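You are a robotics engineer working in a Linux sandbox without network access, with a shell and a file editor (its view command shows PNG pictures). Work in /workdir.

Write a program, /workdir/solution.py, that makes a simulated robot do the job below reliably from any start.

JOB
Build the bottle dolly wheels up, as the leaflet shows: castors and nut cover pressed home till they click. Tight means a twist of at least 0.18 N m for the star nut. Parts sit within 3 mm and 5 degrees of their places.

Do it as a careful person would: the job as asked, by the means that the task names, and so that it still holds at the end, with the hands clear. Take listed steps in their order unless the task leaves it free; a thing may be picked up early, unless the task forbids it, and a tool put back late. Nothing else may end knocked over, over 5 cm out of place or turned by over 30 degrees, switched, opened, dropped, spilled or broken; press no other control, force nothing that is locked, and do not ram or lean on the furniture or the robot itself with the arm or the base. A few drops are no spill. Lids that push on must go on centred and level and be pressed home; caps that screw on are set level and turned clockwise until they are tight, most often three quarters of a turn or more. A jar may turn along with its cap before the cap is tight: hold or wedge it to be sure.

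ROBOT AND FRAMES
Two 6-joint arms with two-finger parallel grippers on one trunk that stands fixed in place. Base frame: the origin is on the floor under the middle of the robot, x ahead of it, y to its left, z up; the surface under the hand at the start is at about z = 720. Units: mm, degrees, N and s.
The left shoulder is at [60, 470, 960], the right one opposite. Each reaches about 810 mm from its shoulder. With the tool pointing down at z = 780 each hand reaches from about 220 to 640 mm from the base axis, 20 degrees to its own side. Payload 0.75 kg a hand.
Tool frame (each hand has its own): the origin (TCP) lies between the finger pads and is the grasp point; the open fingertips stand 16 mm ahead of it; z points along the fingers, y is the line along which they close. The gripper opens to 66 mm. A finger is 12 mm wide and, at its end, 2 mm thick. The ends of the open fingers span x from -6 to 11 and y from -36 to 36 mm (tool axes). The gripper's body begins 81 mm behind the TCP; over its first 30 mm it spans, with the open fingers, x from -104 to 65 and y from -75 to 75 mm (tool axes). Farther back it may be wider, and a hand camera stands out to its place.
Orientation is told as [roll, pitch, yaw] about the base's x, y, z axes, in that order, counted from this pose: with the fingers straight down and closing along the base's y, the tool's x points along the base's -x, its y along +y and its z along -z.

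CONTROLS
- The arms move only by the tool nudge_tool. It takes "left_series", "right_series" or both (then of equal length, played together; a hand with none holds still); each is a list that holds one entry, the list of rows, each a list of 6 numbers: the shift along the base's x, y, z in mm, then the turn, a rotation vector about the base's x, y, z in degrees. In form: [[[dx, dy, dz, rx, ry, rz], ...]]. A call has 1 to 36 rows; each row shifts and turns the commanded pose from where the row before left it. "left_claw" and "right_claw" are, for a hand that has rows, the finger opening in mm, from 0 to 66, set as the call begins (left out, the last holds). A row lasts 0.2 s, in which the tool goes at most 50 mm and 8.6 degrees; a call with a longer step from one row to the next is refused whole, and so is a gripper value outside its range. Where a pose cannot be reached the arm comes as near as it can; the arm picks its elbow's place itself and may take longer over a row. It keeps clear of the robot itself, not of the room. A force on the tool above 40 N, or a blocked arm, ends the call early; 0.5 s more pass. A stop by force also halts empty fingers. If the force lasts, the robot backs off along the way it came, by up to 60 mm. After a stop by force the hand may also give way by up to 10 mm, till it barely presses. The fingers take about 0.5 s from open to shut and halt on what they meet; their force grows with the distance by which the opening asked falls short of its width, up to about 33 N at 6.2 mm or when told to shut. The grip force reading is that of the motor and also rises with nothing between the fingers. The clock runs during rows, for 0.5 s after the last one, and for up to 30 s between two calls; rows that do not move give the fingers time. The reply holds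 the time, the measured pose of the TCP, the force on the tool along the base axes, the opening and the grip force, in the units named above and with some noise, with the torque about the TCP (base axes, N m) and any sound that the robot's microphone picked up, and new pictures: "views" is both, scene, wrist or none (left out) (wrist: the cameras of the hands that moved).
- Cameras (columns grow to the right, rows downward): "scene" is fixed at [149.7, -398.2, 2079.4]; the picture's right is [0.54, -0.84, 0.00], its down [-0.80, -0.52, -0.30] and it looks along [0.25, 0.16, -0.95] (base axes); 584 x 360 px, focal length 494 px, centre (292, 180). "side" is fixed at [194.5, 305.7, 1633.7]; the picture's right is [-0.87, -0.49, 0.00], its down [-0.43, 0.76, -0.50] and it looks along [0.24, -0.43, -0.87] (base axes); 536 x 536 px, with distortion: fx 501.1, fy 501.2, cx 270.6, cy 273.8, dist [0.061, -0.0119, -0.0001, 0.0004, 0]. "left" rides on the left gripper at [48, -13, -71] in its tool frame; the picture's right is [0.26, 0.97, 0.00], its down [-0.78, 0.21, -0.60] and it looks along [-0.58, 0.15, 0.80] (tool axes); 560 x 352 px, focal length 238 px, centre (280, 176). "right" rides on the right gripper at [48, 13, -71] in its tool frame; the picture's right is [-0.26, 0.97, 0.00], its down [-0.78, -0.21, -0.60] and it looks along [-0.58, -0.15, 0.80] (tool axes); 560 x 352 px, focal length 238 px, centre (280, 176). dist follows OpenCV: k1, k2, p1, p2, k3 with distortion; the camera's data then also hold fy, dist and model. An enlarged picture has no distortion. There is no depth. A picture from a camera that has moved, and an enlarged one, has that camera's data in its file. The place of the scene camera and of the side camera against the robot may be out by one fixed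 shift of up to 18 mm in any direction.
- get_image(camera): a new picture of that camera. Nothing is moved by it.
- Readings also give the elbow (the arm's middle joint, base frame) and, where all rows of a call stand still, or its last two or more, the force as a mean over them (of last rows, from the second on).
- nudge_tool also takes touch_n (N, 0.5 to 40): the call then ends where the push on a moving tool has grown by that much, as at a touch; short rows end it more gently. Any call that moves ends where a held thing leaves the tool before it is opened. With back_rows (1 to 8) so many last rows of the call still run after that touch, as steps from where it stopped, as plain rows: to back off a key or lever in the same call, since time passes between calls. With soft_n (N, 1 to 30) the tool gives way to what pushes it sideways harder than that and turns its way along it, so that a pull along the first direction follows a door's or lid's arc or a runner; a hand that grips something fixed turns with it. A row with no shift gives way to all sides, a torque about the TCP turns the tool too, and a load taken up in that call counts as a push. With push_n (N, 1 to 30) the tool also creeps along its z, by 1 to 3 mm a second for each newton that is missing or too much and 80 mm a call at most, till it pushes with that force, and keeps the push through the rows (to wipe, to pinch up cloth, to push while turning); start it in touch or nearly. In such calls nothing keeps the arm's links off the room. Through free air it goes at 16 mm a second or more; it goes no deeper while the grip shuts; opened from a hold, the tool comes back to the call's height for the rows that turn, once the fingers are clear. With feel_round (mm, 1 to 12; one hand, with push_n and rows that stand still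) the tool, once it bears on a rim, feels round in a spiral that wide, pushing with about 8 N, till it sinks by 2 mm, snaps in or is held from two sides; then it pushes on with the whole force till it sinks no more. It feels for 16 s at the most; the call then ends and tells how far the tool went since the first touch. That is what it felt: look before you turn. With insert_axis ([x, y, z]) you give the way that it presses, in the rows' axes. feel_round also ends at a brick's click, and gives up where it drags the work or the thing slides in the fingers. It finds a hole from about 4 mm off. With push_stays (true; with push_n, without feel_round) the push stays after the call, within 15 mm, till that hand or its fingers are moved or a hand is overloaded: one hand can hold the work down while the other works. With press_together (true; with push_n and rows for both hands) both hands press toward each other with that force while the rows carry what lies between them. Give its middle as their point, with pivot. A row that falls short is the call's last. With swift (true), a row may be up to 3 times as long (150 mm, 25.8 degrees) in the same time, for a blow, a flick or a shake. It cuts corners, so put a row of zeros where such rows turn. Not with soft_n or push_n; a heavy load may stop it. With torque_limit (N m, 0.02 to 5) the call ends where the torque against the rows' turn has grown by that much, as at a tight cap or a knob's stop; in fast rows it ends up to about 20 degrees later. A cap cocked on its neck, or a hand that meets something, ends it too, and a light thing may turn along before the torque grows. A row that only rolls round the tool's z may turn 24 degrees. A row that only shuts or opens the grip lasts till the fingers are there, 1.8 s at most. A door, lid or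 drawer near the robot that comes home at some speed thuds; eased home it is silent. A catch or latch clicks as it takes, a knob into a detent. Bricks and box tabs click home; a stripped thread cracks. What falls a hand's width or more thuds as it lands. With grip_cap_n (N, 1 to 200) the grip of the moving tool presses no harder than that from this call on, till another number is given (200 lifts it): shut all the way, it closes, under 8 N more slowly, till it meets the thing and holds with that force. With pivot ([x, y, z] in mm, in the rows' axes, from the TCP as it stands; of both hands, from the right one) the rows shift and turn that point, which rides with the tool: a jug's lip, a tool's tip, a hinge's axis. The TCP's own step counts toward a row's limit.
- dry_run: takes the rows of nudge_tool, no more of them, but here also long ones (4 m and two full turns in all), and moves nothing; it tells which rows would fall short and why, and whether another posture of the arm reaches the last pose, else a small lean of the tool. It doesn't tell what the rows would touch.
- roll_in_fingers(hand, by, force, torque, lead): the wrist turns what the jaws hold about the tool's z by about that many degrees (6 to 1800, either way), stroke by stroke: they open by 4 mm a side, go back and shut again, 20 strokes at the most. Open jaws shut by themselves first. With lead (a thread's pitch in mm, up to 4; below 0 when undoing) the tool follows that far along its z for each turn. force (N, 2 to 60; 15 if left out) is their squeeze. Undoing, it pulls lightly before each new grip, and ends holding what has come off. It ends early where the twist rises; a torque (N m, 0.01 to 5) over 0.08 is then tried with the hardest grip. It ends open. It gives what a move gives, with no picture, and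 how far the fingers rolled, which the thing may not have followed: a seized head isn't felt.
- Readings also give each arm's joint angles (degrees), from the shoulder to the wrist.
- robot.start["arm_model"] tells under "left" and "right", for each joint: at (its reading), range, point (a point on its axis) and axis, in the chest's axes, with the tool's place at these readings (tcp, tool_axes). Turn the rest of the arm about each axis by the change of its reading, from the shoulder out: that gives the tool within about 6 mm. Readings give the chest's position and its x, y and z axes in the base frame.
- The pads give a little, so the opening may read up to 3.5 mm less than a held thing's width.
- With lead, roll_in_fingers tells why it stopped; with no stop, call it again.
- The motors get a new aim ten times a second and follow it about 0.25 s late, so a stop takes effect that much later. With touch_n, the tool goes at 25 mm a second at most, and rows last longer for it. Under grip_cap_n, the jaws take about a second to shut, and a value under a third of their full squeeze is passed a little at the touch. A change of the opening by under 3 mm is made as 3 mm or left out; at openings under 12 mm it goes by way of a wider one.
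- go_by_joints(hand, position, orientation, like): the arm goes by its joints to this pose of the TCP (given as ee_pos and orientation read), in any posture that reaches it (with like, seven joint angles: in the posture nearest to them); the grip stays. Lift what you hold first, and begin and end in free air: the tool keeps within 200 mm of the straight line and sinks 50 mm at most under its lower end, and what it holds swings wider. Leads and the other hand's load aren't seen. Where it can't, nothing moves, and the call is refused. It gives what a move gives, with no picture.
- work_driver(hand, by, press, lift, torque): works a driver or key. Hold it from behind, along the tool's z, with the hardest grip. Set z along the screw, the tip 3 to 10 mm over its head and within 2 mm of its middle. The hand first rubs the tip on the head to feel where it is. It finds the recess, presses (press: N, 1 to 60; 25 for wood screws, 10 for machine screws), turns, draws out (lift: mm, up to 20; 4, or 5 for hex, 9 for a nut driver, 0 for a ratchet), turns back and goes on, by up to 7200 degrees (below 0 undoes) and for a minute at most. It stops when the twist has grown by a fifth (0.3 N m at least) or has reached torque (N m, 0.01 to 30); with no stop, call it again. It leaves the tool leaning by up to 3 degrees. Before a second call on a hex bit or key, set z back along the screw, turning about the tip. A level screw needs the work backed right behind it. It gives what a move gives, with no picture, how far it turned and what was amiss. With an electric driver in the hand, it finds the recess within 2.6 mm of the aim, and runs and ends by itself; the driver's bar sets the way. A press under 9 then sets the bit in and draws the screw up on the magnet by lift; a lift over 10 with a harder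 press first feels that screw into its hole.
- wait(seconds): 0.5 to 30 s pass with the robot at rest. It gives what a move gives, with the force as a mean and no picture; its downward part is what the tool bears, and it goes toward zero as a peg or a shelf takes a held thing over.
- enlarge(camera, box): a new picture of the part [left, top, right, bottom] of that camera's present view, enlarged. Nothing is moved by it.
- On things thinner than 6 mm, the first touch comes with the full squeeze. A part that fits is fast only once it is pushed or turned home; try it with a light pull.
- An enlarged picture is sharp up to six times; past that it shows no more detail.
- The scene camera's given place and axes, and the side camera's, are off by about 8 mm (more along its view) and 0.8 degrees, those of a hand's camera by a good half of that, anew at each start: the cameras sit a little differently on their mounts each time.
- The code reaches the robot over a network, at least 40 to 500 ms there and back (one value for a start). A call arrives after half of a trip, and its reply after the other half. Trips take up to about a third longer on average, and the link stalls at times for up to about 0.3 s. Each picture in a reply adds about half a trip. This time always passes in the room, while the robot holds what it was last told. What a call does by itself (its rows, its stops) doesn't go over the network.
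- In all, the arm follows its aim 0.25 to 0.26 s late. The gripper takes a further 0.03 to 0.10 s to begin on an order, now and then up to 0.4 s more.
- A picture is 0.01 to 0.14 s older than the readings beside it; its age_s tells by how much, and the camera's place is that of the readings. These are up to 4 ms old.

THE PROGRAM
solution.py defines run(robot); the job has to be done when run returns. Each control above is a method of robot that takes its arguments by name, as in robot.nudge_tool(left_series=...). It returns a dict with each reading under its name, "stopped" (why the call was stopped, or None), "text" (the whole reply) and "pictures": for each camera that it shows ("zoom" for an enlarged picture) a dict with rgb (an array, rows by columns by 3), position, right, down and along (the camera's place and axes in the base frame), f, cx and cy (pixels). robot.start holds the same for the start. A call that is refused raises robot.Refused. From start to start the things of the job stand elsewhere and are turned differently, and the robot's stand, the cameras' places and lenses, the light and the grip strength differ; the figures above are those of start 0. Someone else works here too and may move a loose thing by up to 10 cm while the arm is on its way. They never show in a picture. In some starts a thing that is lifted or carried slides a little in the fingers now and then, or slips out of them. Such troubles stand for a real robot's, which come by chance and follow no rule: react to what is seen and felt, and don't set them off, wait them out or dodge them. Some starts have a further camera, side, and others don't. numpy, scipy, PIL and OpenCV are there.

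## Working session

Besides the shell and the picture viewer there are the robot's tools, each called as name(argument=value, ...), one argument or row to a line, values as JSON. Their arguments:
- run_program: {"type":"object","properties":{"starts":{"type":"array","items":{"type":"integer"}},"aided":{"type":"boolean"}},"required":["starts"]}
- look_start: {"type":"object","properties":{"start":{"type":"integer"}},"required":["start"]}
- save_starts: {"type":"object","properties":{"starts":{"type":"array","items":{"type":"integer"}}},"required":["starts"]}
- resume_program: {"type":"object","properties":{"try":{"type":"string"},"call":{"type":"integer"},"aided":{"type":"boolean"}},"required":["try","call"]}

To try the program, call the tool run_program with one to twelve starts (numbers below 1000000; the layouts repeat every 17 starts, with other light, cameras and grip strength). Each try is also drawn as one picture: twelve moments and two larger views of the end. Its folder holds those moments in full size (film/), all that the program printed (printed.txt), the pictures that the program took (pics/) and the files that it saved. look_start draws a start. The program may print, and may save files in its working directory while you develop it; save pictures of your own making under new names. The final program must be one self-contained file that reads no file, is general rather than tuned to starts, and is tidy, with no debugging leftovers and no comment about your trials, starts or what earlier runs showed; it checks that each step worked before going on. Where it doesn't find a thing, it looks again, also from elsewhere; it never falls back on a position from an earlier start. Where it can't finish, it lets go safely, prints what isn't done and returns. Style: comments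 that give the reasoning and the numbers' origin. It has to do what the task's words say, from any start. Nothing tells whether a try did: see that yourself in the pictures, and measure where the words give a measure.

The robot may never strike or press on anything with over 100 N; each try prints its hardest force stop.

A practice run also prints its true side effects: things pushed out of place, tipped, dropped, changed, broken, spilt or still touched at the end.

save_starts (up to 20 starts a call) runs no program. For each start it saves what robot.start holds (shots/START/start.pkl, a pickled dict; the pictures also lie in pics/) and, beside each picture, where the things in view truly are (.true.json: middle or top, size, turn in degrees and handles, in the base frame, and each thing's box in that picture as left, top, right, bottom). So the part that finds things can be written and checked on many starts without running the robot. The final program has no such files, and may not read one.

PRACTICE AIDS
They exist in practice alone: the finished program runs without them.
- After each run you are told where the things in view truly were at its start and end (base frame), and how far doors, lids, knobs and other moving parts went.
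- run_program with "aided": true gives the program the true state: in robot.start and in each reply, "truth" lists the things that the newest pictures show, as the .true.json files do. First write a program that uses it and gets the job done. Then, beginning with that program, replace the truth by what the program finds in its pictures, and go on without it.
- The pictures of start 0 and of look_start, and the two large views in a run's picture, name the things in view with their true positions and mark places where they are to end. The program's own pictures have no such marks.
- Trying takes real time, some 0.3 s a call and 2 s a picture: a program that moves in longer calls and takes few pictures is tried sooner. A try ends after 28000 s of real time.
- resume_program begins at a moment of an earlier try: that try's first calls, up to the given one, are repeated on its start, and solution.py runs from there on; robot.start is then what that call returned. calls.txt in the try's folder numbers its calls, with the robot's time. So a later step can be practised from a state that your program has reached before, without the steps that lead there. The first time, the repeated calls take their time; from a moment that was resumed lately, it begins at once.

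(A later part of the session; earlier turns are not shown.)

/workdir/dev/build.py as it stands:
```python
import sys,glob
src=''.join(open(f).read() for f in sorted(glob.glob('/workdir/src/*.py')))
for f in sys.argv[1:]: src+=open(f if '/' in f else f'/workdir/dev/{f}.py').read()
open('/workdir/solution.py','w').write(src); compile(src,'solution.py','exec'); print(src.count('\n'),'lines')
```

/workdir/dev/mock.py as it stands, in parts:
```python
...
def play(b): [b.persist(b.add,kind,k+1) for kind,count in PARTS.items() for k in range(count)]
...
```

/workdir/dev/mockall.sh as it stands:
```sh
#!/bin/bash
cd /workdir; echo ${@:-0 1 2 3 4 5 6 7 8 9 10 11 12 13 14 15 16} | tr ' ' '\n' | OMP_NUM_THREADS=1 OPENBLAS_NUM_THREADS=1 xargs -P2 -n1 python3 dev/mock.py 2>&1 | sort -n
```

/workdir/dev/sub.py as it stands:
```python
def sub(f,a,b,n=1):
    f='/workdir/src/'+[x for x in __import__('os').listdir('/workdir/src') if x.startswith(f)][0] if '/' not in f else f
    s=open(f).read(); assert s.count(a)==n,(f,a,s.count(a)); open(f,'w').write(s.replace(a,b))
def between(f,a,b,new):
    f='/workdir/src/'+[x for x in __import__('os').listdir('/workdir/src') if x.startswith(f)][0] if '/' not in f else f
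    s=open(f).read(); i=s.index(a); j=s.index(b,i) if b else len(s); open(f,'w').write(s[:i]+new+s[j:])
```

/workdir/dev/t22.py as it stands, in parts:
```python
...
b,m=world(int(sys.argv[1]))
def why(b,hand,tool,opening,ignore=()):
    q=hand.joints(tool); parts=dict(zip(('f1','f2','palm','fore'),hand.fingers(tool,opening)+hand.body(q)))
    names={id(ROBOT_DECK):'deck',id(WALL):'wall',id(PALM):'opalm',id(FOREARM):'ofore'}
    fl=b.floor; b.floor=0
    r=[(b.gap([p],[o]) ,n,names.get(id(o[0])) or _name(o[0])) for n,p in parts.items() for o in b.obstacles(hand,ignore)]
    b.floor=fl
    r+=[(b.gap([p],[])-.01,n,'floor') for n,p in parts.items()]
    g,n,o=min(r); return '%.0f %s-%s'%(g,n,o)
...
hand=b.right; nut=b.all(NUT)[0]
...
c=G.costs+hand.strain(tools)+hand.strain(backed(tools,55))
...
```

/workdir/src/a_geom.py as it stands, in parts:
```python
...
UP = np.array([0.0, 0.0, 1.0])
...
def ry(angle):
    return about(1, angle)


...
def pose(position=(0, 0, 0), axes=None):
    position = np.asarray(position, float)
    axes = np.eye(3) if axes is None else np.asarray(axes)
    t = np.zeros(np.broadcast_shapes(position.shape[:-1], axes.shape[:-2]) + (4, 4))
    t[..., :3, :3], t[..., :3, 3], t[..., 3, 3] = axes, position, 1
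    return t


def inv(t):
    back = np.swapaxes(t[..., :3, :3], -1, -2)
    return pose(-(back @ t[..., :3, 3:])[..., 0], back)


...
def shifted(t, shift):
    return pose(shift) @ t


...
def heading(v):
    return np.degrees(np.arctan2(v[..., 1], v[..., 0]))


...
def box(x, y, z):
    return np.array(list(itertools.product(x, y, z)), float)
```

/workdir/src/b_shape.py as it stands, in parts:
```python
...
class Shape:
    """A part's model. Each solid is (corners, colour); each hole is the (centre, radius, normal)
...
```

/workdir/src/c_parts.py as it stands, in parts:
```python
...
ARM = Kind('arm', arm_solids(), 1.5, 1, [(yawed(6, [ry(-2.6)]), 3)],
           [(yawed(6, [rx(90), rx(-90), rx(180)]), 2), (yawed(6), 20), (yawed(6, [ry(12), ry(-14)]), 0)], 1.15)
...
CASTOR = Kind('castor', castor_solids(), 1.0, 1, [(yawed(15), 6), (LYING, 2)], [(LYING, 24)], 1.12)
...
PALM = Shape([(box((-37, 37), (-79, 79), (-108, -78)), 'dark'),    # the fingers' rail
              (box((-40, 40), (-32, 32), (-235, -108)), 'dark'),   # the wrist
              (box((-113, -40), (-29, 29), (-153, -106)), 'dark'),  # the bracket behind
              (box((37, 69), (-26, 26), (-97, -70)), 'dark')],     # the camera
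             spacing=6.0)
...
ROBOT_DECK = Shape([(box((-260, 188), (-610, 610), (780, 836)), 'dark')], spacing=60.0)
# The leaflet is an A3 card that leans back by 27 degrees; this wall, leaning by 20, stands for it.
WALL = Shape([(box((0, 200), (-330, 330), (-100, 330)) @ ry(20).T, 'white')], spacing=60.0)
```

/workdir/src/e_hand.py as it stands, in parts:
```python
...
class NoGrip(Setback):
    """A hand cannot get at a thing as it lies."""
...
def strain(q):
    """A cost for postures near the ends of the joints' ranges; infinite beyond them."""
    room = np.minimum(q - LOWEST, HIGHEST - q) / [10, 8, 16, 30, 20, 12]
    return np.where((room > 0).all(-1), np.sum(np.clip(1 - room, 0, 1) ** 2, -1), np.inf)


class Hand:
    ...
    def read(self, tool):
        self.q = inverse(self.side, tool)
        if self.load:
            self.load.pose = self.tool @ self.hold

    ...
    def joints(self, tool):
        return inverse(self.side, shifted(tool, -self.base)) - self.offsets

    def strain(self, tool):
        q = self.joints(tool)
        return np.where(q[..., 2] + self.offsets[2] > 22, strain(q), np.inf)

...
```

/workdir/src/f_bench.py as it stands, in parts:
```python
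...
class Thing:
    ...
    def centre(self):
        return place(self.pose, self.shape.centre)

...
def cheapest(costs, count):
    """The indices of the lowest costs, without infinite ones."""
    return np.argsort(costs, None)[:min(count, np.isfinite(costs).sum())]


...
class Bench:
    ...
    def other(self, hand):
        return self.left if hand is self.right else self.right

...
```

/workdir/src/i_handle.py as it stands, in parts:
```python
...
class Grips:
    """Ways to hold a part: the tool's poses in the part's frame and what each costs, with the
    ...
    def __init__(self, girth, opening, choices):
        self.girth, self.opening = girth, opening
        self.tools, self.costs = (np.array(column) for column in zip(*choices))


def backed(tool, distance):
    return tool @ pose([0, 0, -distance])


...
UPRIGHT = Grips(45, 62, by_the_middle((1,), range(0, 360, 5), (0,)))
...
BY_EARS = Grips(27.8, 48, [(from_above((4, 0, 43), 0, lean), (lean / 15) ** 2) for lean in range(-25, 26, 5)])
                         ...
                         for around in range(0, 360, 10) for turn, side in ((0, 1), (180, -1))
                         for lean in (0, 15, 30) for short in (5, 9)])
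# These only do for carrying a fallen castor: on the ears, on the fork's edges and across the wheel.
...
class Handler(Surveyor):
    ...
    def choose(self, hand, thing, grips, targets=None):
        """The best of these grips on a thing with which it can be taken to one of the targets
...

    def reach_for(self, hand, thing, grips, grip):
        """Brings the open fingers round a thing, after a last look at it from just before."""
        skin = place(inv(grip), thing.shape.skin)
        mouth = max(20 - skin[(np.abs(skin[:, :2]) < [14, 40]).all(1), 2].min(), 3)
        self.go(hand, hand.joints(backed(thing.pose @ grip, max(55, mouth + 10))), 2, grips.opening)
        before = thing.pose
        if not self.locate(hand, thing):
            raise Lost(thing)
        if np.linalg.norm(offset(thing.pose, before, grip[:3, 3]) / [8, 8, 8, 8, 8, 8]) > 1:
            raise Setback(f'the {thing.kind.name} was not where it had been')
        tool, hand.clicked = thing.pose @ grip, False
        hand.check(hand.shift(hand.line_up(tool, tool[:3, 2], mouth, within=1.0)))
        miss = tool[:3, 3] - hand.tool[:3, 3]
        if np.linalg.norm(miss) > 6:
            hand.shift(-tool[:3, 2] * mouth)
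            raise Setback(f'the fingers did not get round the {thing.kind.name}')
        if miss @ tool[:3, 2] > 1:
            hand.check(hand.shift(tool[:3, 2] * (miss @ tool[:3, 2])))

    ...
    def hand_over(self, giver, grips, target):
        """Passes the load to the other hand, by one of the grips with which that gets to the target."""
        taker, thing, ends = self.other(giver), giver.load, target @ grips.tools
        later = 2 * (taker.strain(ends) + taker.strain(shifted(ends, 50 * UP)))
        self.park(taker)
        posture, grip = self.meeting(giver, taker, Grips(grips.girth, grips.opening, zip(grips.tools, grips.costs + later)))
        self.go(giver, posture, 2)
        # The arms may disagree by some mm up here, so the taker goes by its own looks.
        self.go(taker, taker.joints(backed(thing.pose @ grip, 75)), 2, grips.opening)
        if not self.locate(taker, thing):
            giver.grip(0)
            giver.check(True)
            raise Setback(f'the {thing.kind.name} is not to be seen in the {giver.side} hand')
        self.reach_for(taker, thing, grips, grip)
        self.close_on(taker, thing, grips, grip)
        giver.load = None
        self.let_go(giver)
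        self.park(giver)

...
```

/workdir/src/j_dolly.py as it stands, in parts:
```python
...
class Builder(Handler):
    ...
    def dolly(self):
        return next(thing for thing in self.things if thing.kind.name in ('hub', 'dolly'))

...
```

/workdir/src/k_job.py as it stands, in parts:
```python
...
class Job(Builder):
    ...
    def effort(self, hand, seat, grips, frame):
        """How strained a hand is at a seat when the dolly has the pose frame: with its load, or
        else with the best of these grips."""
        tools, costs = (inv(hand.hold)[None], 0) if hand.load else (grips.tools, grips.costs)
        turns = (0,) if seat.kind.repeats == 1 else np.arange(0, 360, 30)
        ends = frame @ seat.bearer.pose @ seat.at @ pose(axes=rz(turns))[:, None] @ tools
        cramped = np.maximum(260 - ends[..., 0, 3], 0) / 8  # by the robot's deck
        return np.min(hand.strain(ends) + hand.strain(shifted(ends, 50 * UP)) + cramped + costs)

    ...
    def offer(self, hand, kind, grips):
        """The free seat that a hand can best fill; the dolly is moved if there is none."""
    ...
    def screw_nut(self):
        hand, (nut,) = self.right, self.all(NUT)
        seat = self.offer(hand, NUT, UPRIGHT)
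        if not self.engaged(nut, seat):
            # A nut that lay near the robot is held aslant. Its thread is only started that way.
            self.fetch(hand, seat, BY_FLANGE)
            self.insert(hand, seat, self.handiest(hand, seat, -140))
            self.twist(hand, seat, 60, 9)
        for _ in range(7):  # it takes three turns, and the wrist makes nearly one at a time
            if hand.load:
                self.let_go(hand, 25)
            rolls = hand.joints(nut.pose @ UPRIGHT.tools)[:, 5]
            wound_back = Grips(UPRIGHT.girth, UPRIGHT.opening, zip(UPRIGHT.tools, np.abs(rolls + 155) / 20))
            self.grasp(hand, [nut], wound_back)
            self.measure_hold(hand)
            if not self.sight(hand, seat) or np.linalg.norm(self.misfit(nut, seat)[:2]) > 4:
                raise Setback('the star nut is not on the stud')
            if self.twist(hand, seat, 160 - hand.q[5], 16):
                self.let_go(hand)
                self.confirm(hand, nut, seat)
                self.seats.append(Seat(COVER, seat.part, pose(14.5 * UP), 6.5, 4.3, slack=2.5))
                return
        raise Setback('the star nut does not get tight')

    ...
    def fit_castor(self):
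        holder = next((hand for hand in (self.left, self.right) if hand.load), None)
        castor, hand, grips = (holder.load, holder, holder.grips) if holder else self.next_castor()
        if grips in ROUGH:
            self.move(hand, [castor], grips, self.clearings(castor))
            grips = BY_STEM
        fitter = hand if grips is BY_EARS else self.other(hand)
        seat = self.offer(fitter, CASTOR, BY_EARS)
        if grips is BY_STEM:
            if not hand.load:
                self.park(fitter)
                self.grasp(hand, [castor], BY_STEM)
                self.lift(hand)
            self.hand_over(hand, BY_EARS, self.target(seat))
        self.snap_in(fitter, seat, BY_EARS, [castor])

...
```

```bash
cd /workdir && cat > dev/t24.py <<'EOF'
exec(open('/workdir/dev/t22.py').read().split("for t in b.things")[0])
_ng=NoGrip.__init__
_gr=Job.grasp
def gr(self,hand,things,grips,targets=None):
    try: return _gr(self,hand,things,grips,targets)
    except NoGrip:
        if things[0].kind is ARM: raise
        t=things[0]; print('NOGRIP',hand.side,t.centre.round(),'tilt',round(t.tilt),'yaw',round(heading(t.pose[:3,0])),[n for n,g in globals().items() if g is grips],'dolly',self.dolly.pose[:2,3].round(),'target',None if targets is None else targets[0][:3,3].round())
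        tools=t.pose@grips.tools; c=grips.costs+hand.strain(tools)+hand.strain(backed(tools,55))
        for k in cheapest(c,8):
            e='' if targets is None else (targets[0]@grips.tools[k])
            print('  ',k,'%.1f'%c[k],hand.joints(tools[k]).round(),why(self,hand,tools[k],grips.opening),why(self,hand,backed(tools[k],35),grips.opening),'' if targets is None else ('|',hand.joints(e).round(),hand.strain(e).round(1),hand.strain(shifted(e,50*UP)).round(1),why(self,hand,e,grips.girth+12,[t])))
        raise SystemExit
Job.grasp=gr
play(b)
EOF
for l in 112 12; do OMP_NUM_THREADS=1 python3 dev/t24.py $l > /tmp/o$l & done; wait; cat /tmp/o112 /tmp/o12
```

```text
NOGRIP right [ 349. -323.  762.] tilt 0 yaw 1 ['BY_EARS'] dolly [370. -85.] target [505. -58. 729.]
   5 0.0 [ 27.  20. 128.  -2.  33.  28.] 9 f2-tray 9 f2-castor ('|', array([43., 78., 12., -3., 92., 33.]), np.float64(inf), np.float64(inf), '-50 palm-wall')
   6 0.1 [ 26.  22. 124.   1.  39.  24.] 9 f2-tray 9 f2-castor ('|', array([42., 78., 12., -0., 96., 33.]), np.float64(inf), np.float64(inf), '-51 palm-wall')
   4 0.2 [ 29.  19. 131.  -7.  27.  34.] 9 f2-tray 9 f2-castor ('|', array([44., 67., 34., -6., 76., 35.]), np.float64(1.2), np.float64(0.8), '-41 palm-wall')
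   7 0.4 [ 25.  24. 121.   3.  45.  21.] 8 f2-tray 9 f2-castor ('|', array([ 41.,  78.,  12.,   2., 100.,  32.]), np.float64(inf), np.float64(inf), '-52 palm-wall')
   3 0.9 [ 30.  17. 135. -16.  21.  43.] 8 f2-tray 9 f2-castor ('|', array([45., 61., 45., -9., 66., 37.]), np.float64(0.1), np.float64(0.0), '-28 palm-wall')
   8 1.0 [ 24.  27. 117.   5.  51.  19.] 8 f2-tray 9 f2-castor ('|', array([ 41.,  78.,  12.,   4., 104.,  32.]), np.float64(inf), np.float64(inf), '-52 palm-wall')
   9 1.8 [ 23.  29. 113.   6.  57.  17.] 8 f2-tray 9 f2-castor ('|', array([ 40.,  79.,  12.,   7., 108.,  32.]), np.float64(inf), np.float64(inf), '-50 palm-wall')
   2 2.2 [ 32.  17. 138. -33.  16.  61.] 8 f2-tray 9 f2-castor ('|', array([ 46.,  58.,  54., -13.,  58.,  41.]), np.float64(0.0), np.float64(0.0), '-15 palm-wall')
NOGRIP right [ 381. -389.  759.] tilt 65 yaw -30 ['BY_STEM'] dolly [370. -90.] target None
   192 0.0 [ 38.  28. 126. -47.  47. -69.] -7 f2-tray 12 f2-castor 
   210 0.0 [ 36.  24. 134. -57.  35. 118.] -5 f1-tray 12 f1-castor 
   204 0.0 [ 36.  24. 134. -57.  35. -62.] -5 f2-tray 12 f2-castor 
   198 0.0 [ 38.  28. 126. -47.  47. 111.] -7 f1-tray 12 f1-castor 
   168 0.0 [ 39.  39. 111. -38.  70. -76.] -9 f2-tray -4 palm-dolly 
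   174 0.0 [ 39.  39. 111. -38.  70. 104.] -9 f1-tray -8 palm-dolly 
   180 0.0 [ 39.  34. 119. -41.  58. -73.] -8 f2-tray 10 palm-dolly 
   162 0.0 [ 39.  46. 103. -36.  81. 103.] -10 f1-tray -3 palm-dolly 
```

```bash
cd /workdir && python3 - <<'EOF'
exec(open('/workdir/dev/sub.py').read())
sub('i_','for lean in (0, 15, 30) for short in (5, 9)])','for lean in (0, 15, 30) for short in (5, 9, 12)])')
sub('k_','''        cramped = np.maximum(260 - ends[..., 0, 3], 0) / 8  # by the robot's deck
''','''        # It is cramped by the robot's deck on the one side, and by the leaflet on the other.
        leaflet = (inv(self.wall @ pose(axes=ry(WALL_LEAN))) @ ends)[..., 0, :] @ np.c_[PALM.hull, [1] * len(PALM.hull)].T
        cramped = (np.maximum(260 - ends[..., 0, 3], 0) + 2 * np.maximum(leaflet.max(-1) + 15, 0)) / 8
''')
sub('c_','''# The leaflet is an A3 card that leans back by 27 degrees; this wall, leaning by 20, stands for it.
WALL = Shape([(box((0, 200), (-330, 330), (-100, 330)) @ ry(20).T, 'white')], spacing=60.0)''','''# The leaflet is an A3 card that leans back by 27 degrees; a somewhat steeper wall stands for it.
WALL_LEAN = 20.0
WALL = Shape([(box((0, 200), (-330, 330), (-100, 330)) @ ry(WALL_LEAN).T, 'white')], spacing=60.0)''')
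EOF
time dev/mockall.sh 12 112 212 312
```

```text
12 297 calls 25s: a1 a2 a3 a4 !left nogrip arm BN move left a5 P N C c1 c2 sw c3 sw HO c4 sw sw HO c5 
112 309 calls 25s: a1 a2 sw a3 a4 !left nogrip arm BN move left a5 P N C c1 c2 sw c3 sw HO c4 sw sw HO c5 
212 307 calls 28s: a1 a2 sw a3 a4 !left nogrip arm BN move left a5 P N C c1 c2 sw c3 sw HO c4 sw sw HO c5 
312 297 calls 29s: a1 a2 a3 a4 !left nogrip arm BN move left a5 P N C c1 c2 sw c3 sw HO c4 sw sw HO c5 
real	0m55.835s
user	1m46.518s
sys	0m1.213s
```

```bash
cd /workdir && grep -n "WALL_LEAN" src/*.py | cut -c1-140; grep -n "short in (5, 9, 12)" src/i_handle.py | cut -c1-60; time dev/mockall.sh
```

```text
src/c_parts.py:137:WALL_LEAN = 20.0
src/c_parts.py:138:WALL = Shape([(box((0, 200), (-330, 330), (-100, 330)) @ ry(WALL_LEAN).T, 'white')], spacing=60.0)
src/k_job.py:84:        leaflet = (inv(self.wall @ pose(axes=ry(WALL_LEAN))) @ ends)[..., 0, :] @ np.c_[PALM.hull, [1] * len(PALM.hull)].T
53:                         for lean in (0, 15, 30) for shor
0 245 calls 16s: a1 sw a2 sw a3 sw a4 sw !left nogrip arm BN move left a5 P N C c1 c2 !right nogrip castor FAIL NoGrip('the right hand finds no grip on the castor') _persist1>fit_castor>snap_in>fetch>grasp
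1 276 calls 21s: a1 a2 a3 a4 a5 P N C c1 c2 sw c3 HO c4 move right sw HO c5 
2 276 calls 28s: a1 a2 a3 a4 a5 P N C c1 c2 sw c3 HO c4 move right sw HO c5 
3 306 calls 25s: a1 a2 a3 a4 a5 P N C c1 HO c2 sw HO c3 sw HO c4 sw sw HO c5 
4 279 calls 24s: a1 a2 a3 a4 a5 P N C c1 c2 HO c3 sw HO c4 sw HO c5 
5 253 calls 19s: a1 a2 sw a3 a4 a5 P N C c1 c2 c3 sw c4 HO c5 
6 290 calls 21s: a1 a2 sw a3 a4 !left nogrip arm BN move left a5 P N C c1 c2 c3 HO c4 move right sw HO c5 
7 263 calls 20s: a1 a2 a3 a4 a5 P N C c1 c2 sw c3 sw c4 sw HO c5 
8 254 calls 17s: a1 a2 a3 a4 a5 P N C c1 sw c2 c3 sw c4 sw c5 
9 299 calls 21s: a1 !left nogrip arm BN move left a2 sw !left nogrip arm BN move left a3 !left nogrip arm BN move left a4 a5 P N C c1 c2 c3 sw c4 sw HO c5 
10 359 calls 23s: a1 sw a2 sw a3 sw !left nogrip arm BN move left a4 sw !left nogrip arm BN move left a5 P N C c1 c2 sw HO c3 sw HO c4 sw HO c5 
11 268 calls 19s: a1 a2 a3 a4 !left nogrip arm BN move left a5 P N C c1 c2 c3 sw c4 move right HO c5 
12 297 calls 21s: a1 a2 a3 a4 !left nogrip arm BN move left a5 P N C c1 c2 sw c3 sw HO c4 sw sw HO c5 
13 295 calls 20s: a1 a2 a3 a4 a5 P N C c1 sw c2 HO c3 sw HO c4 sw sw HO c5 
14 253 calls 17s: a1 a2 a3 a4 a5 P N C c1 c2 sw c3 sw c4 sw c5 
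15 304 calls 19s: a1 sw a2 sw a3 sw a4 sw !left nogrip arm BN move left a5 P N C c1 c2 c3 c4 sw HO c5 
16 289 calls 19s: a1 a2 sw a3 a4 !left nogrip arm BN move left a5 P N C c1 c2 c3 HO c4 move right sw HO c5 
real	3m11.564s
user	5m59.563s
sys	0m4.363s
```

```bash
cd /workdir && OMP_NUM_THREADS=1 python3 dev/t24.py 0
```

```text
NOGRIP right [ 643. -476.  762.] tilt 4 yaw 155 ['BY_EARS'] dolly [ 480. -105.] target [424.  20. 729.]
   6 0.4 [  -1.   63.   41.    4.   77. -154.] 9 f2-tray 9 f2-castor ('|', array([ 54.,  77.,  11.,   2.,  95., -58.]), np.float64(inf), np.float64(inf), '9 f2-dolly')
   7 0.4 [  -0.   58.   51.    2.   67. -152.] 9 f2-tray 9 f2-castor ('|', array([ 56.,  78.,  11.,  -2.,  97., -57.]), np.float64(inf), np.float64(inf), '8 f2-dolly')
   8 1.0 [   0.   55.   59.   -2.   59. -149.] 9 f1-castor 9 f2-castor ('|', array([ 57.,  78.,  11.,  -7., 100., -57.]), np.float64(inf), np.float64(inf), '8 f2-dolly')
   9 1.8 [   1.   52.   65.   -6.   51. -146.] 9 f1-castor 9 f2-castor ('|', array([ 58.,  78.,  11., -11., 103., -56.]), np.float64(inf), np.float64(inf), '8 f2-dolly')
   10 2.8 [   2.   49.   71.  -11.   44. -141.] 9 f1-castor 9 f1-castor ('|', array([ 59.,  79.,  11., -15., 105., -56.]), np.float64(inf), np.float64(inf), '9 f2-dolly')
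```

```bash
cd /workdir && python3 - <<'EOF'
exec(open('/workdir/dev/sub.py').read())
sub('i_','''    def reach_for(self, hand, thing, grips, grip):''','''    def usable(self, hand, thing, grips):
        """Those of the grips that a hand can take on a thing as it lies, if any, with their costs there."""
        choices = [self.choose(hand, thing, grips.only([one])) for one in zip(grips.tools, grips.costs)]
        choices = [choice for choice in choices if choice]
        return grips.only([(tool, cost - min(c for c, _ in choices)) for cost, tool in choices]) if choices else grips

    def reach_for(self, hand, thing, grips, grip):''')
sub('i_','''        self.tools, self.costs = (np.array(column) for column in zip(*choices))
''','''        self.tools, self.costs = (np.array(column) for column in zip(*choices))

    def only(self, choices):
        return Grips(self.girth, self.opening, choices)
''')
sub('i_','Grips(grips.girth, grips.opening, zip(grips.tools, grips.costs + later))','grips.only(zip(grips.tools, grips.costs + later))')
sub('k_','Grips(UPRIGHT.girth, UPRIGHT.opening, zip(UPRIGHT.tools, np.abs(rolls + 155) / 20))','UPRIGHT.only(zip(UPRIGHT.tools, np.abs(rolls + 155) / 20))')
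sub('k_','''        seat = self.offer(fitter, CASTOR, BY_EARS)
''','''        seat = self.offer(fitter, CASTOR, self.usable(hand, castor, grips) if grips is BY_EARS and not holder else BY_EARS)
''')
EOF
time dev/mockall.sh 0 100 200 7 9 16
```

```text
0 337 calls 25s: a1 sw a2 sw a3 sw a4 sw !left nogrip arm BN move left a5 P N C c1 c2 sw c3 sw HO c4 sw HO c5 
7 243 calls 21s: a1 a2 a3 a4 a5 P N C c1 c2 sw c3 c4 HO c5 
9 299 calls 30s: a1 !left nogrip arm BN move left a2 sw !left nogrip arm BN move left a3 !left nogrip arm BN move left a4 a5 P N C c1 c2 c3 sw c4 sw HO c5 
16 289 calls 26s: a1 a2 sw a3 a4 !left nogrip arm BN move left a5 P N C c1 c2 c3 HO c4 move right sw HO c5 
100 326 calls 24s: a1 sw a2 sw a3 sw a4 sw !left nogrip arm BN move left a5 P N C c1 c2 sw c3 HO c4 sw HO c5 
200 291 calls 21s: a1 a2 sw a3 !left nogrip arm BN move left a4 !left nogrip arm BN move left a5 P N C c1 c2 c3 HO c4 sw HO c5 
real	1m17.627s
user	2m23.625s
sys	0m1.566s
```

```bash
cd /workdir && python3 dev/build.py hooks
```

```text
2346 lines
```

run_program(
  starts=[52,54,57,60,61,63],
  aided=true,
)

```text
start 52: the program ran to its end; ended at 770 s after 510 calls; force stops 0; side effects: none; picture: runs/042_start52/film.png
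truly, at the start (base frame, mm): dolly hub middle [400.0, -39.0, 745.0], turned 170.0 degrees; dolly arm middle [264.0, 284.0, 736.0], turned -105.0 degrees; dolly arm middle [318.0, 269.0, 736.0], turned -105.0 degrees; dolly arm middle [372.0, 255.0, 736.0], turned -105.0 degrees; dolly arm middle [426.0, 240.0, 736.0], turned -105.0 degrees; dolly arm middle [480.0, 226.0, 736.0], turned -105.0 degrees; clamp plate middle [254.0, -341.0, 731.0], turned -93.0 degrees; star nut middle [248.0, -438.0, 734.0], turned -86.0 degrees; nut cover middle [318.0, -434.0, 729.0], turned -86.0 degrees; castor middle [524.0, -253.0, 736.0], turned 48.0 degrees; castor middle [392.0, -369.0, 755.0], turned 4.0 degrees; castor middle [395.0, -431.0, 755.0], turned 4.0 degrees; castor middle [343.0, -324.0, 738.0], turned -170.0 degrees; castor middle [463.0, -396.0, 755.0], turned 4.0 degrees; second castor wheel middle [399.0, -368.0, 778.0], turned to -0.0 degrees (shut 0.0, open 360.0); third castor wheel middle [403.0, -430.0, 778.0], turned to -0.0 degrees (shut 0.0, open 360.0)
truly, at the end (base frame, mm): dolly hub middle [365.0, -30.0, 745.0], turned -74.0 degrees; dolly arm middle [282.0, 0.0, 733.0], turned 160.0 degrees; dolly arm middle [451.0, -6.0, 733.0], turned 16.0 degrees; dolly arm middle [369.0, 59.0, 733.0], turned 87.0 degrees; dolly arm middle [415.0, -103.0, 733.0], turned -55.0 degrees; dolly arm middle [310.0, -100.0, 733.0], turned -128.0 degrees; clamp plate middle [365.0, -30.0, 754.0], turned -67.0 degrees; star nut middle [365.0, -30.0, 772.0], turned 108.0 degrees; nut cover middle [318.0, -434.0, 729.0], turned -86.0 degrees; castor middle [524.0, -253.0, 736.0], turned 48.0 degrees; castor middle [392.0, -369.0, 755.0], turned 4.0 degrees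; castor middle [395.0, -431.0, 755.0], turned 4.0 degrees; castor middle [343.0, -324.0, 738.0], turned -170.0 degrees; castor middle [463.0, -396.0, 755.0], turned 4.0 degrees; third castor wheel middle [403.0, -430.0, 778.0], turned to -0.0 degrees (shut 0.0, open 360.0); cabinet top panel middle [284.0, -865.0, 740.0], turned -94.0 degrees
truly, parts that move: second castor wheel turns from 0 (shut) to 360 (open) degrees: -0 at the start, -0 to -0 on the way, 0 at the end; third castor wheel turns from 0 (shut) to 360 (open) degrees: -0 at the start, -0 to -0 on the way, -0 at the end; first castor wheel turns from 0 (shut) to 360 (open) degrees: 2.8 at the start, 2.7 to 2.8 on the way, 2.7 at the end; fourth castor wheel turns from 0 (shut) to 360 (open) degrees: 0 at the start, 0 to 0 on the way, 0 at the end
Cannot finish: the right hand cannot get a view
Not fitted: 1 x star nut, 1 x nut cover, 5 x castor

start 54: the program ran to its end; ended at 780 s after 437 calls; force stops 0; side effects: none; picture: runs/042_start54/film.png
truly, at the start (base frame, mm): dolly hub middle [405.0, -58.0, 745.0], turned 77.0 degrees; dolly arm middle [285.0, 234.0, 736.0], turned -86.0 degrees; dolly arm middle [341.0, 238.0, 736.0], turned -86.0 degrees; dolly arm middle [397.0, 242.0, 736.0], turned -86.0 degrees; dolly arm middle [452.0, 247.0, 736.0], turned -86.0 degrees; dolly arm middle [508.0, 251.0, 736.0], turned -86.0 degrees; clamp plate middle [309.0, -308.0, 731.0], turned -8.0 degrees; star nut middle [295.0, -405.0, 734.0], turned -90.0 degrees; nut cover middle [365.0, -405.0, 729.0], turned -90.0 degrees; castor middle [394.0, -324.0, 738.0], turned -34.0 degrees; castor middle [593.0, -304.0, 735.0], turned 114.0 degrees; castor middle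 [328.0, -495.0, 734.0], turned 141.0 degrees; castor middle [563.0, -226.0, 736.0], turned 137.0 degrees; castor middle [541.0, -418.0, 755.0], turned 154.0 degrees; fifth castor wheel middle [537.0, -415.0, 778.0], turned to -0.4 degrees (shut 0.0, open 360.0); first castor wheel middle [387.0, -347.0, 738.0], turned to 0.0 degrees (shut 0.0, open 360.0)
truly, at the end (base frame, mm): dolly hub middle [465.0, -115.0, 745.0], turned 53.0 degrees; dolly arm middle [285.0, 234.0, 736.0], turned -86.0 degrees; dolly arm middle [360.0, 239.0, 746.0], turned -155.0 degrees; dolly arm middle [554.0, -116.0, 733.0], turned 0.0 degrees; dolly arm middle [394.0, -63.0, 733.0], turned 144.0 degrees; dolly arm middle [495.0, -32.0, 733.0], turned 70.0 degrees; clamp plate middle [309.0, -308.0, 731.0], turned -8.0 degrees; star nut middle [295.0, -405.0, 734.0], turned -90.0 degrees; nut cover middle [365.0, -405.0, 729.0], turned -90.0 degrees; castor middle [394.0, -324.0, 738.0], turned -34.0 degrees; castor middle [593.0, -304.0, 735.0], turned 114.0 degrees; castor middle [328.0, -495.0, 734.0], turned 141.0 degrees; castor middle [563.0, -226.0, 736.0], turned 137.0 degrees; castor middle [541.0, -418.0, 755.0], turned 154.0 degrees; third castor wheel middle [308.0, -507.0, 734.0], turned to -4.2 degrees (shut 0.0, open 360.0); cabinet top panel middle [334.0, -865.0, 740.0], turned -94.0 degrees
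truly, parts that move: fifth castor wheel turns from 0 (shut) to 360 (open) degrees: -0.4 at the start, -0.4 to -0.4 on the way, -0.4 at the end; first castor wheel turns from 0 (shut) to 360 (open) degrees: 0 at the start, 0 to 0 on the way, 0 at the end; third castor wheel turns from 0 (shut) to 360 (open) degrees: -4.2 at the start, -4.2 to -4.2 on the way, -4.2 at the end; fourth castor wheel turns from 0 (shut) to 360 (open) degrees: 3.1 at the start, 3.1 to 3.1 on the way, 3.1 at the end; second castor wheel turns from 0 (shut) to 360 (open) degrees: 23.4 at the start, 23.4 to 23.4 on the way, 23.4 at the end
Cannot finish: the left hand has no free way
Not fitted: 3 x arm, 1 x clamp plate, 1 x star nut, 1 x nut cover, 5 x castor

start 57: the program ran to its end; ended at 1400 s after 891 calls; force stops 0; side effects: wd castor3 is still touched; picture: runs/042_start57/film.png
truly, at the start (base frame, mm): dolly hub middle [393.0, -65.0, 745.0], turned 80.0 degrees; dolly arm middle [250.0, 179.0, 736.0], turned -76.0 degrees; dolly arm middle [304.0, 193.0, 736.0], turned -76.0 degrees; dolly arm middle [359.0, 206.0, 736.0], turned -76.0 degrees; dolly arm middle [413.0, 220.0, 736.0], turned -76.0 degrees; dolly arm middle [467.0, 234.0, 736.0], turned -76.0 degrees; clamp plate middle [277.0, -301.0, 731.0], turned -48.0 degrees; star nut middle [238.0, -412.0, 734.0], turned -90.0 degrees; nut cover middle [308.0, -412.0, 729.0], turned -90.0 degrees; castor middle [385.0, -290.0, 755.0], turned 0.0 degrees; castor middle [385.0, -352.0, 755.0], turned 0.0 degrees; castor middle [519.0, -270.0, 741.0], turned 50.0 degrees; castor middle [521.0, -376.0, 738.0], turned -36.0 degrees; castor middle [455.0, -383.0, 755.0], turned 0.0 degrees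; second castor wheel middle [393.0, -352.0, 778.0], turned to -0.0 degrees (shut 0.0, open 360.0); fifth castor wheel middle [463.0, -383.0, 778.0], turned to -0.0 degrees (shut 0.0, open 360.0)
truly, at the end (base frame, mm): dolly hub middle [419.0, -97.0, 745.0], turned 177.0 degrees; dolly arm middle [372.0, -22.0, 733.0], turned 122.0 degrees; dolly arm middle [415.0, -186.0, 733.0], turned -93.0 degrees; dolly arm middle [476.0, -29.0, 733.0], turned 50.0 degrees; dolly arm middle [333.0, -120.0, 733.0], turned -165.0 degrees; dolly arm middle [502.0, -130.0, 733.0], turned -23.0 degrees; clamp plate middle [419.0, -97.0, 754.0], turned -55.0 degrees; star nut middle [419.0, -97.0, 772.0], turned 36.0 degrees; nut cover middle [419.0, -97.0, 782.0], turned -86.0 degrees; castor middle [549.0, -150.0, 759.0], turned -23.0 degrees; castor middle [283.0, -134.0, 759.0], turned -165.0 degrees; castor middle [538.0, -267.0, 735.0], turned 48.0 degrees; castor middle [260.0, 646.0, 1026.0], turned 38.0 degrees; castor middle [413.0, -238.0, 759.0], turned -92.0 degrees; fourth castor wheel middle [268.0, 650.0, 1048.0], turned to -41.3 degrees (shut 0.0, open 360.0); cabinet top panel middle [284.0, -865.0, 740.0], turned -94.0 degrees
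truly, parts that move: second castor wheel turns from 0 (shut) to 360 (open) degrees: -0 at the start, -0.1 to -0 on the way, -0 at the end; fifth castor wheel turns from 0 (shut) to 360 (open) degrees: -0 at the start, -0.5 to -0 on the way, -0.5 at the end; first castor wheel turns from 0 (shut) to 360 (open) degrees: 0 at the start, -3.9 to 0 on the way, -3.9 at the end; third castor wheel turns from 0 (shut) to 360 (open) degrees: -18.3 at the start, -19.9 to -15.9 on the way, -19.9 at the end; fourth castor wheel turns from 0 (shut) to 360 (open) degrees: -37.6 at the start, -41.3 to -34.7 on the way, -41.3 at the end
Cannot finish: a dolly is nowhere in sight
The left hand stays where it is: there is no room to put down the castor
Not fitted: 2 x castor

start 60: the program ran to its end; ended at 386 s after 265 calls; force stops 0; side effects: none; picture: runs/042_start60/film.png
truly, at the start (base frame, mm): dolly hub middle [562.0, -89.0, 745.0], turned -49.0 degrees; dolly arm middle [428.0, 228.0, 736.0], turned -84.0 degrees; dolly arm middle [484.0, 234.0, 736.0], turned -84.0 degrees; dolly arm middle [540.0, 239.0, 736.0], turned -84.0 degrees; dolly arm middle [595.0, 245.0, 736.0], turned -84.0 degrees; dolly arm middle [651.0, 250.0, 736.0], turned -84.0 degrees; clamp plate middle [430.0, -319.0, 731.0], turned -95.0 degrees; star nut middle [383.0, -429.0, 734.0], turned -16.0 degrees; nut cover middle [457.0, -437.0, 729.0], turned 34.0 degrees; castor middle [544.0, -307.0, 755.0], turned -5.0 degrees; castor middle [539.0, -369.0, 755.0], turned -5.0 degrees; castor middle [534.0, -430.0, 755.0], turned -5.0 degrees; castor middle [660.0, -312.0, 747.0], turned 178.0 degrees; castor middle [606.0, -406.0, 755.0], turned -5.0 degrees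; first castor wheel middle [552.0, -308.0, 778.0], turned to -0.0 degrees (shut 0.0, open 360.0); second castor wheel middle [546.0, -369.0, 778.0], turned to 0.0 degrees (shut 0.0, open 360.0)
truly, at the end (base frame, mm): dolly hub middle [469.0, -66.0, 745.0], turned -10.0 degrees; dolly arm middle [428.0, 228.0, 736.0], turned -84.0 degrees; dolly arm middle [484.0, 230.0, 736.0], turned 111.0 degrees; dolly arm middle [391.0, -25.0, 733.0], turned 152.0 degrees; dolly arm middle [595.0, 245.0, 736.0], turned -84.0 degrees; dolly arm middle [651.0, 250.0, 736.0], turned -84.0 degrees; clamp plate middle [430.0, -319.0, 731.0], turned -95.0 degrees; star nut middle [383.0, -429.0, 734.0], turned -16.0 degrees; nut cover middle [457.0, -437.0, 729.0], turned 34.0 degrees; castor middle [544.0, -307.0, 755.0], turned -5.0 degrees; castor middle [539.0, -369.0, 755.0], turned -5.0 degrees; castor middle [534.0, -430.0, 755.0], turned -5.0 degrees; castor middle [660.0, -312.0, 747.0], turned 178.0 degrees; castor middle [606.0, -406.0, 755.0], turned -5.0 degrees; cabinet top panel middle [434.0, -865.0, 740.0], turned -94.0 degrees
truly, parts that move: first castor wheel turns from 0 (shut) to 360 (open) degrees: -0 at the start, -0 to -0 on the way, -0 at the end; second castor wheel turns from 0 (shut) to 360 (open) degrees: 0 at the start, 0 to 0 on the way, 0 at the end; third castor wheel turns from 0 (shut) to 360 (open) degrees: 0 at the start, 0 to 0 on the way, 0 at the end; fourth castor wheel turns from 0 (shut) to 360 (open) degrees: -7 at the start, -7 to -7 on the way, -7 at the end
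Cannot finish: the arm is not to be seen in the fingers
Not fitted: 4 x arm, 1 x clamp plate, 1 x star nut, 1 x nut cover, 5 x castor

start 61: the program ran to its end; ended at 771 s after 427 calls; force stops 0; side effects: none; picture: runs/042_start61/film.png
truly, at the start (base frame, mm): dolly hub middle [444.0, -104.0, 745.0], turned 32.0 degrees; dolly arm middle [381.0, 135.0, 736.0], turned -81.0 degrees; dolly arm middle [436.0, 143.0, 736.0], turned -81.0 degrees; dolly arm middle [492.0, 152.0, 736.0], turned -81.0 degrees; dolly arm middle [547.0, 160.0, 736.0], turned -81.0 degrees; dolly arm middle [602.0, 169.0, 736.0], turned -81.0 degrees; clamp plate middle [380.0, -405.0, 731.0], turned -90.0 degrees; star nut middle [345.0, -505.0, 734.0], turned -90.0 degrees; nut cover middle [413.0, -492.0, 729.0], turned 71.0 degrees; castor middle [493.0, -383.0, 755.0], turned 0.0 degrees; castor middle [424.0, -309.0, 734.0], turned -113.0 degrees; castor middle [489.0, -587.0, 734.0], turned 52.0 degrees; castor middle [654.0, -367.0, 734.0], turned 13.0 degrees; castor middle [563.0, -476.0, 755.0], turned 0.0 degrees; second castor wheel middle [401.0, -307.0, 734.0], turned to 0.0 degrees (shut 0.0, open 360.0); first castor wheel middle [500.0, -383.0, 778.0], turned to 0.0 degrees (shut 0.0, open 360.0)
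truly, at the end (base frame, mm): dolly hub middle [422.0, -124.0, 745.0], turned -140.0 degrees; dolly arm middle [417.0, -36.0, 733.0], turned 93.0 degrees; dolly arm middle [504.0, -90.0, 733.0], turned 23.0 degrees; dolly arm middle [479.0, -191.0, 733.0], turned -49.0 degrees; dolly arm middle [478.0, 83.0, 740.0], turned -128.0 degrees; dolly arm middle [603.0, 170.0, 736.0], turned -81.0 degrees; clamp plate middle [380.0, -405.0, 731.0], turned -90.0 degrees; star nut middle [345.0, -505.0, 734.0], turned -90.0 degrees; nut cover middle [413.0, -492.0, 729.0], turned 71.0 degrees; castor middle [493.0, -383.0, 755.0], turned 0.0 degrees; castor middle [424.0, -309.0, 734.0], turned -113.0 degrees; castor middle [489.0, -587.0, 734.0], turned 52.0 degrees; castor middle [654.0, -367.0, 734.0], turned 13.0 degrees; castor middle [563.0, -476.0, 755.0], turned 0.0 degrees; third castor wheel middle [511.0, -595.0, 734.0], turned to 0.0 degrees (shut 0.0, open 360.0)
truly, parts that move: second castor wheel turns from 0 (shut) to 360 (open) degrees: 0 at the start, 0 to 0 on the way, 0 at the end; first castor wheel turns from 0 (shut) to 360 (open) degrees: 0 at the start, 0 to 0 on the way, 0 at the end; third castor wheel turns from 0 (shut) to 360 (open) degrees: 0 at the start, 0 to 0 on the way, 0 at the end; fifth castor wheel turns from 0 (shut) to 360 (open) degrees: 0 at the start, 0 to 0 on the way, 0 at the end
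Cannot finish: lost track of the dolly
Not fitted: 2 x arm, 1 x clamp plate, 1 x star nut, 1 x nut cover, 5 x castor

start 63: the program ran to its end; ended at 863 s after 519 calls; force stops 0; side effects: none; picture: runs/042_start63/film.png
truly, at the start (base frame, mm): dolly hub middle [290.0, -71.0, 745.0], turned -131.0 degrees; dolly arm middle [229.0, 232.0, 736.0], turned -106.0 degrees; dolly arm middle [282.0, 217.0, 736.0], turned -106.0 degrees; dolly arm middle [336.0, 201.0, 736.0], turned -106.0 degrees; dolly arm middle [390.0, 185.0, 736.0], turned -106.0 degrees; dolly arm middle [444.0, 170.0, 736.0], turned -106.0 degrees; clamp plate middle [234.0, -345.0, 731.0], turned -3.0 degrees; star nut middle [195.0, -455.0, 734.0], turned -90.0 degrees; nut cover middle [271.0, -430.0, 729.0], turned -60.0 degrees; castor middle [343.0, -333.0, 755.0], turned 0.0 degrees; castor middle [477.0, -456.0, 737.0], turned 157.0 degrees; castor middle [343.0, -457.0, 755.0], turned 0.0 degrees; castor middle [451.0, -307.0, 745.0], turned -50.0 degrees; castor middle [413.0, -426.0, 755.0], turned 0.0 degrees; third castor wheel middle [350.0, -457.0, 778.0], turned to -0.0 degrees (shut 0.0, open 360.0); fifth castor wheel middle [420.0, -426.0, 778.0], turned to -0.0 degrees (shut 0.0, open 360.0)
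truly, at the end (base frame, mm): dolly hub middle [372.0, -99.0, 745.0], turned -6.0 degrees; dolly arm middle [292.0, -63.0, 733.0], turned 155.0 degrees; dolly arm middle [459.0, -79.0, 733.0], turned 14.0 degrees; dolly arm middle [380.0, -10.0, 733.0], turned 85.0 degrees; dolly arm middle [418.0, -175.0, 733.0], turned -58.0 degrees; dolly arm middle [313.0, -165.0, 733.0], turned -133.0 degrees; clamp plate middle [372.0, -99.0, 754.0], turned 36.0 degrees; star nut middle [195.0, -455.0, 734.0], turned -90.0 degrees; nut cover middle [271.0, -430.0, 729.0], turned -60.0 degrees; castor middle [343.0, -333.0, 755.0], turned 0.0 degrees; castor middle [477.0, -456.0, 737.0], turned 157.0 degrees; castor middle [343.0, -457.0, 755.0], turned 0.0 degrees; castor middle [451.0, -307.0, 745.0], turned -50.0 degrees; castor middle [413.0, -426.0, 755.0], turned 0.0 degrees; third castor wheel middle [350.0, -457.0, 778.0], turned to -0.0 degrees (shut 0.0, open 360.0); loose right pink cabinet door middle [592.0, 627.0, 855.0], turned 132.0 degrees
truly, parts that move: third castor wheel turns from 0 (shut) to 360 (open) degrees: -0 at the start, -0 to -0 on the way, -0 at the end; fifth castor wheel turns from 0 (shut) to 360 (open) degrees: -0 at the start, -0 to -0 on the way, -0 at the end; first castor wheel turns from 0 (shut) to 360 (open) degrees: -0 at the start, -0 to -0 on the way, -0 at the end; fourth castor wheel turns from 0 (shut) to 360 (open) degrees: -5.3 at the start, -5.3 to -5.3 on the way, -5.3 at the end
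Cannot finish: the fingers did not get round the star nut
Not fitted: 1 x star nut, 1 x nut cover, 5 x castor
```

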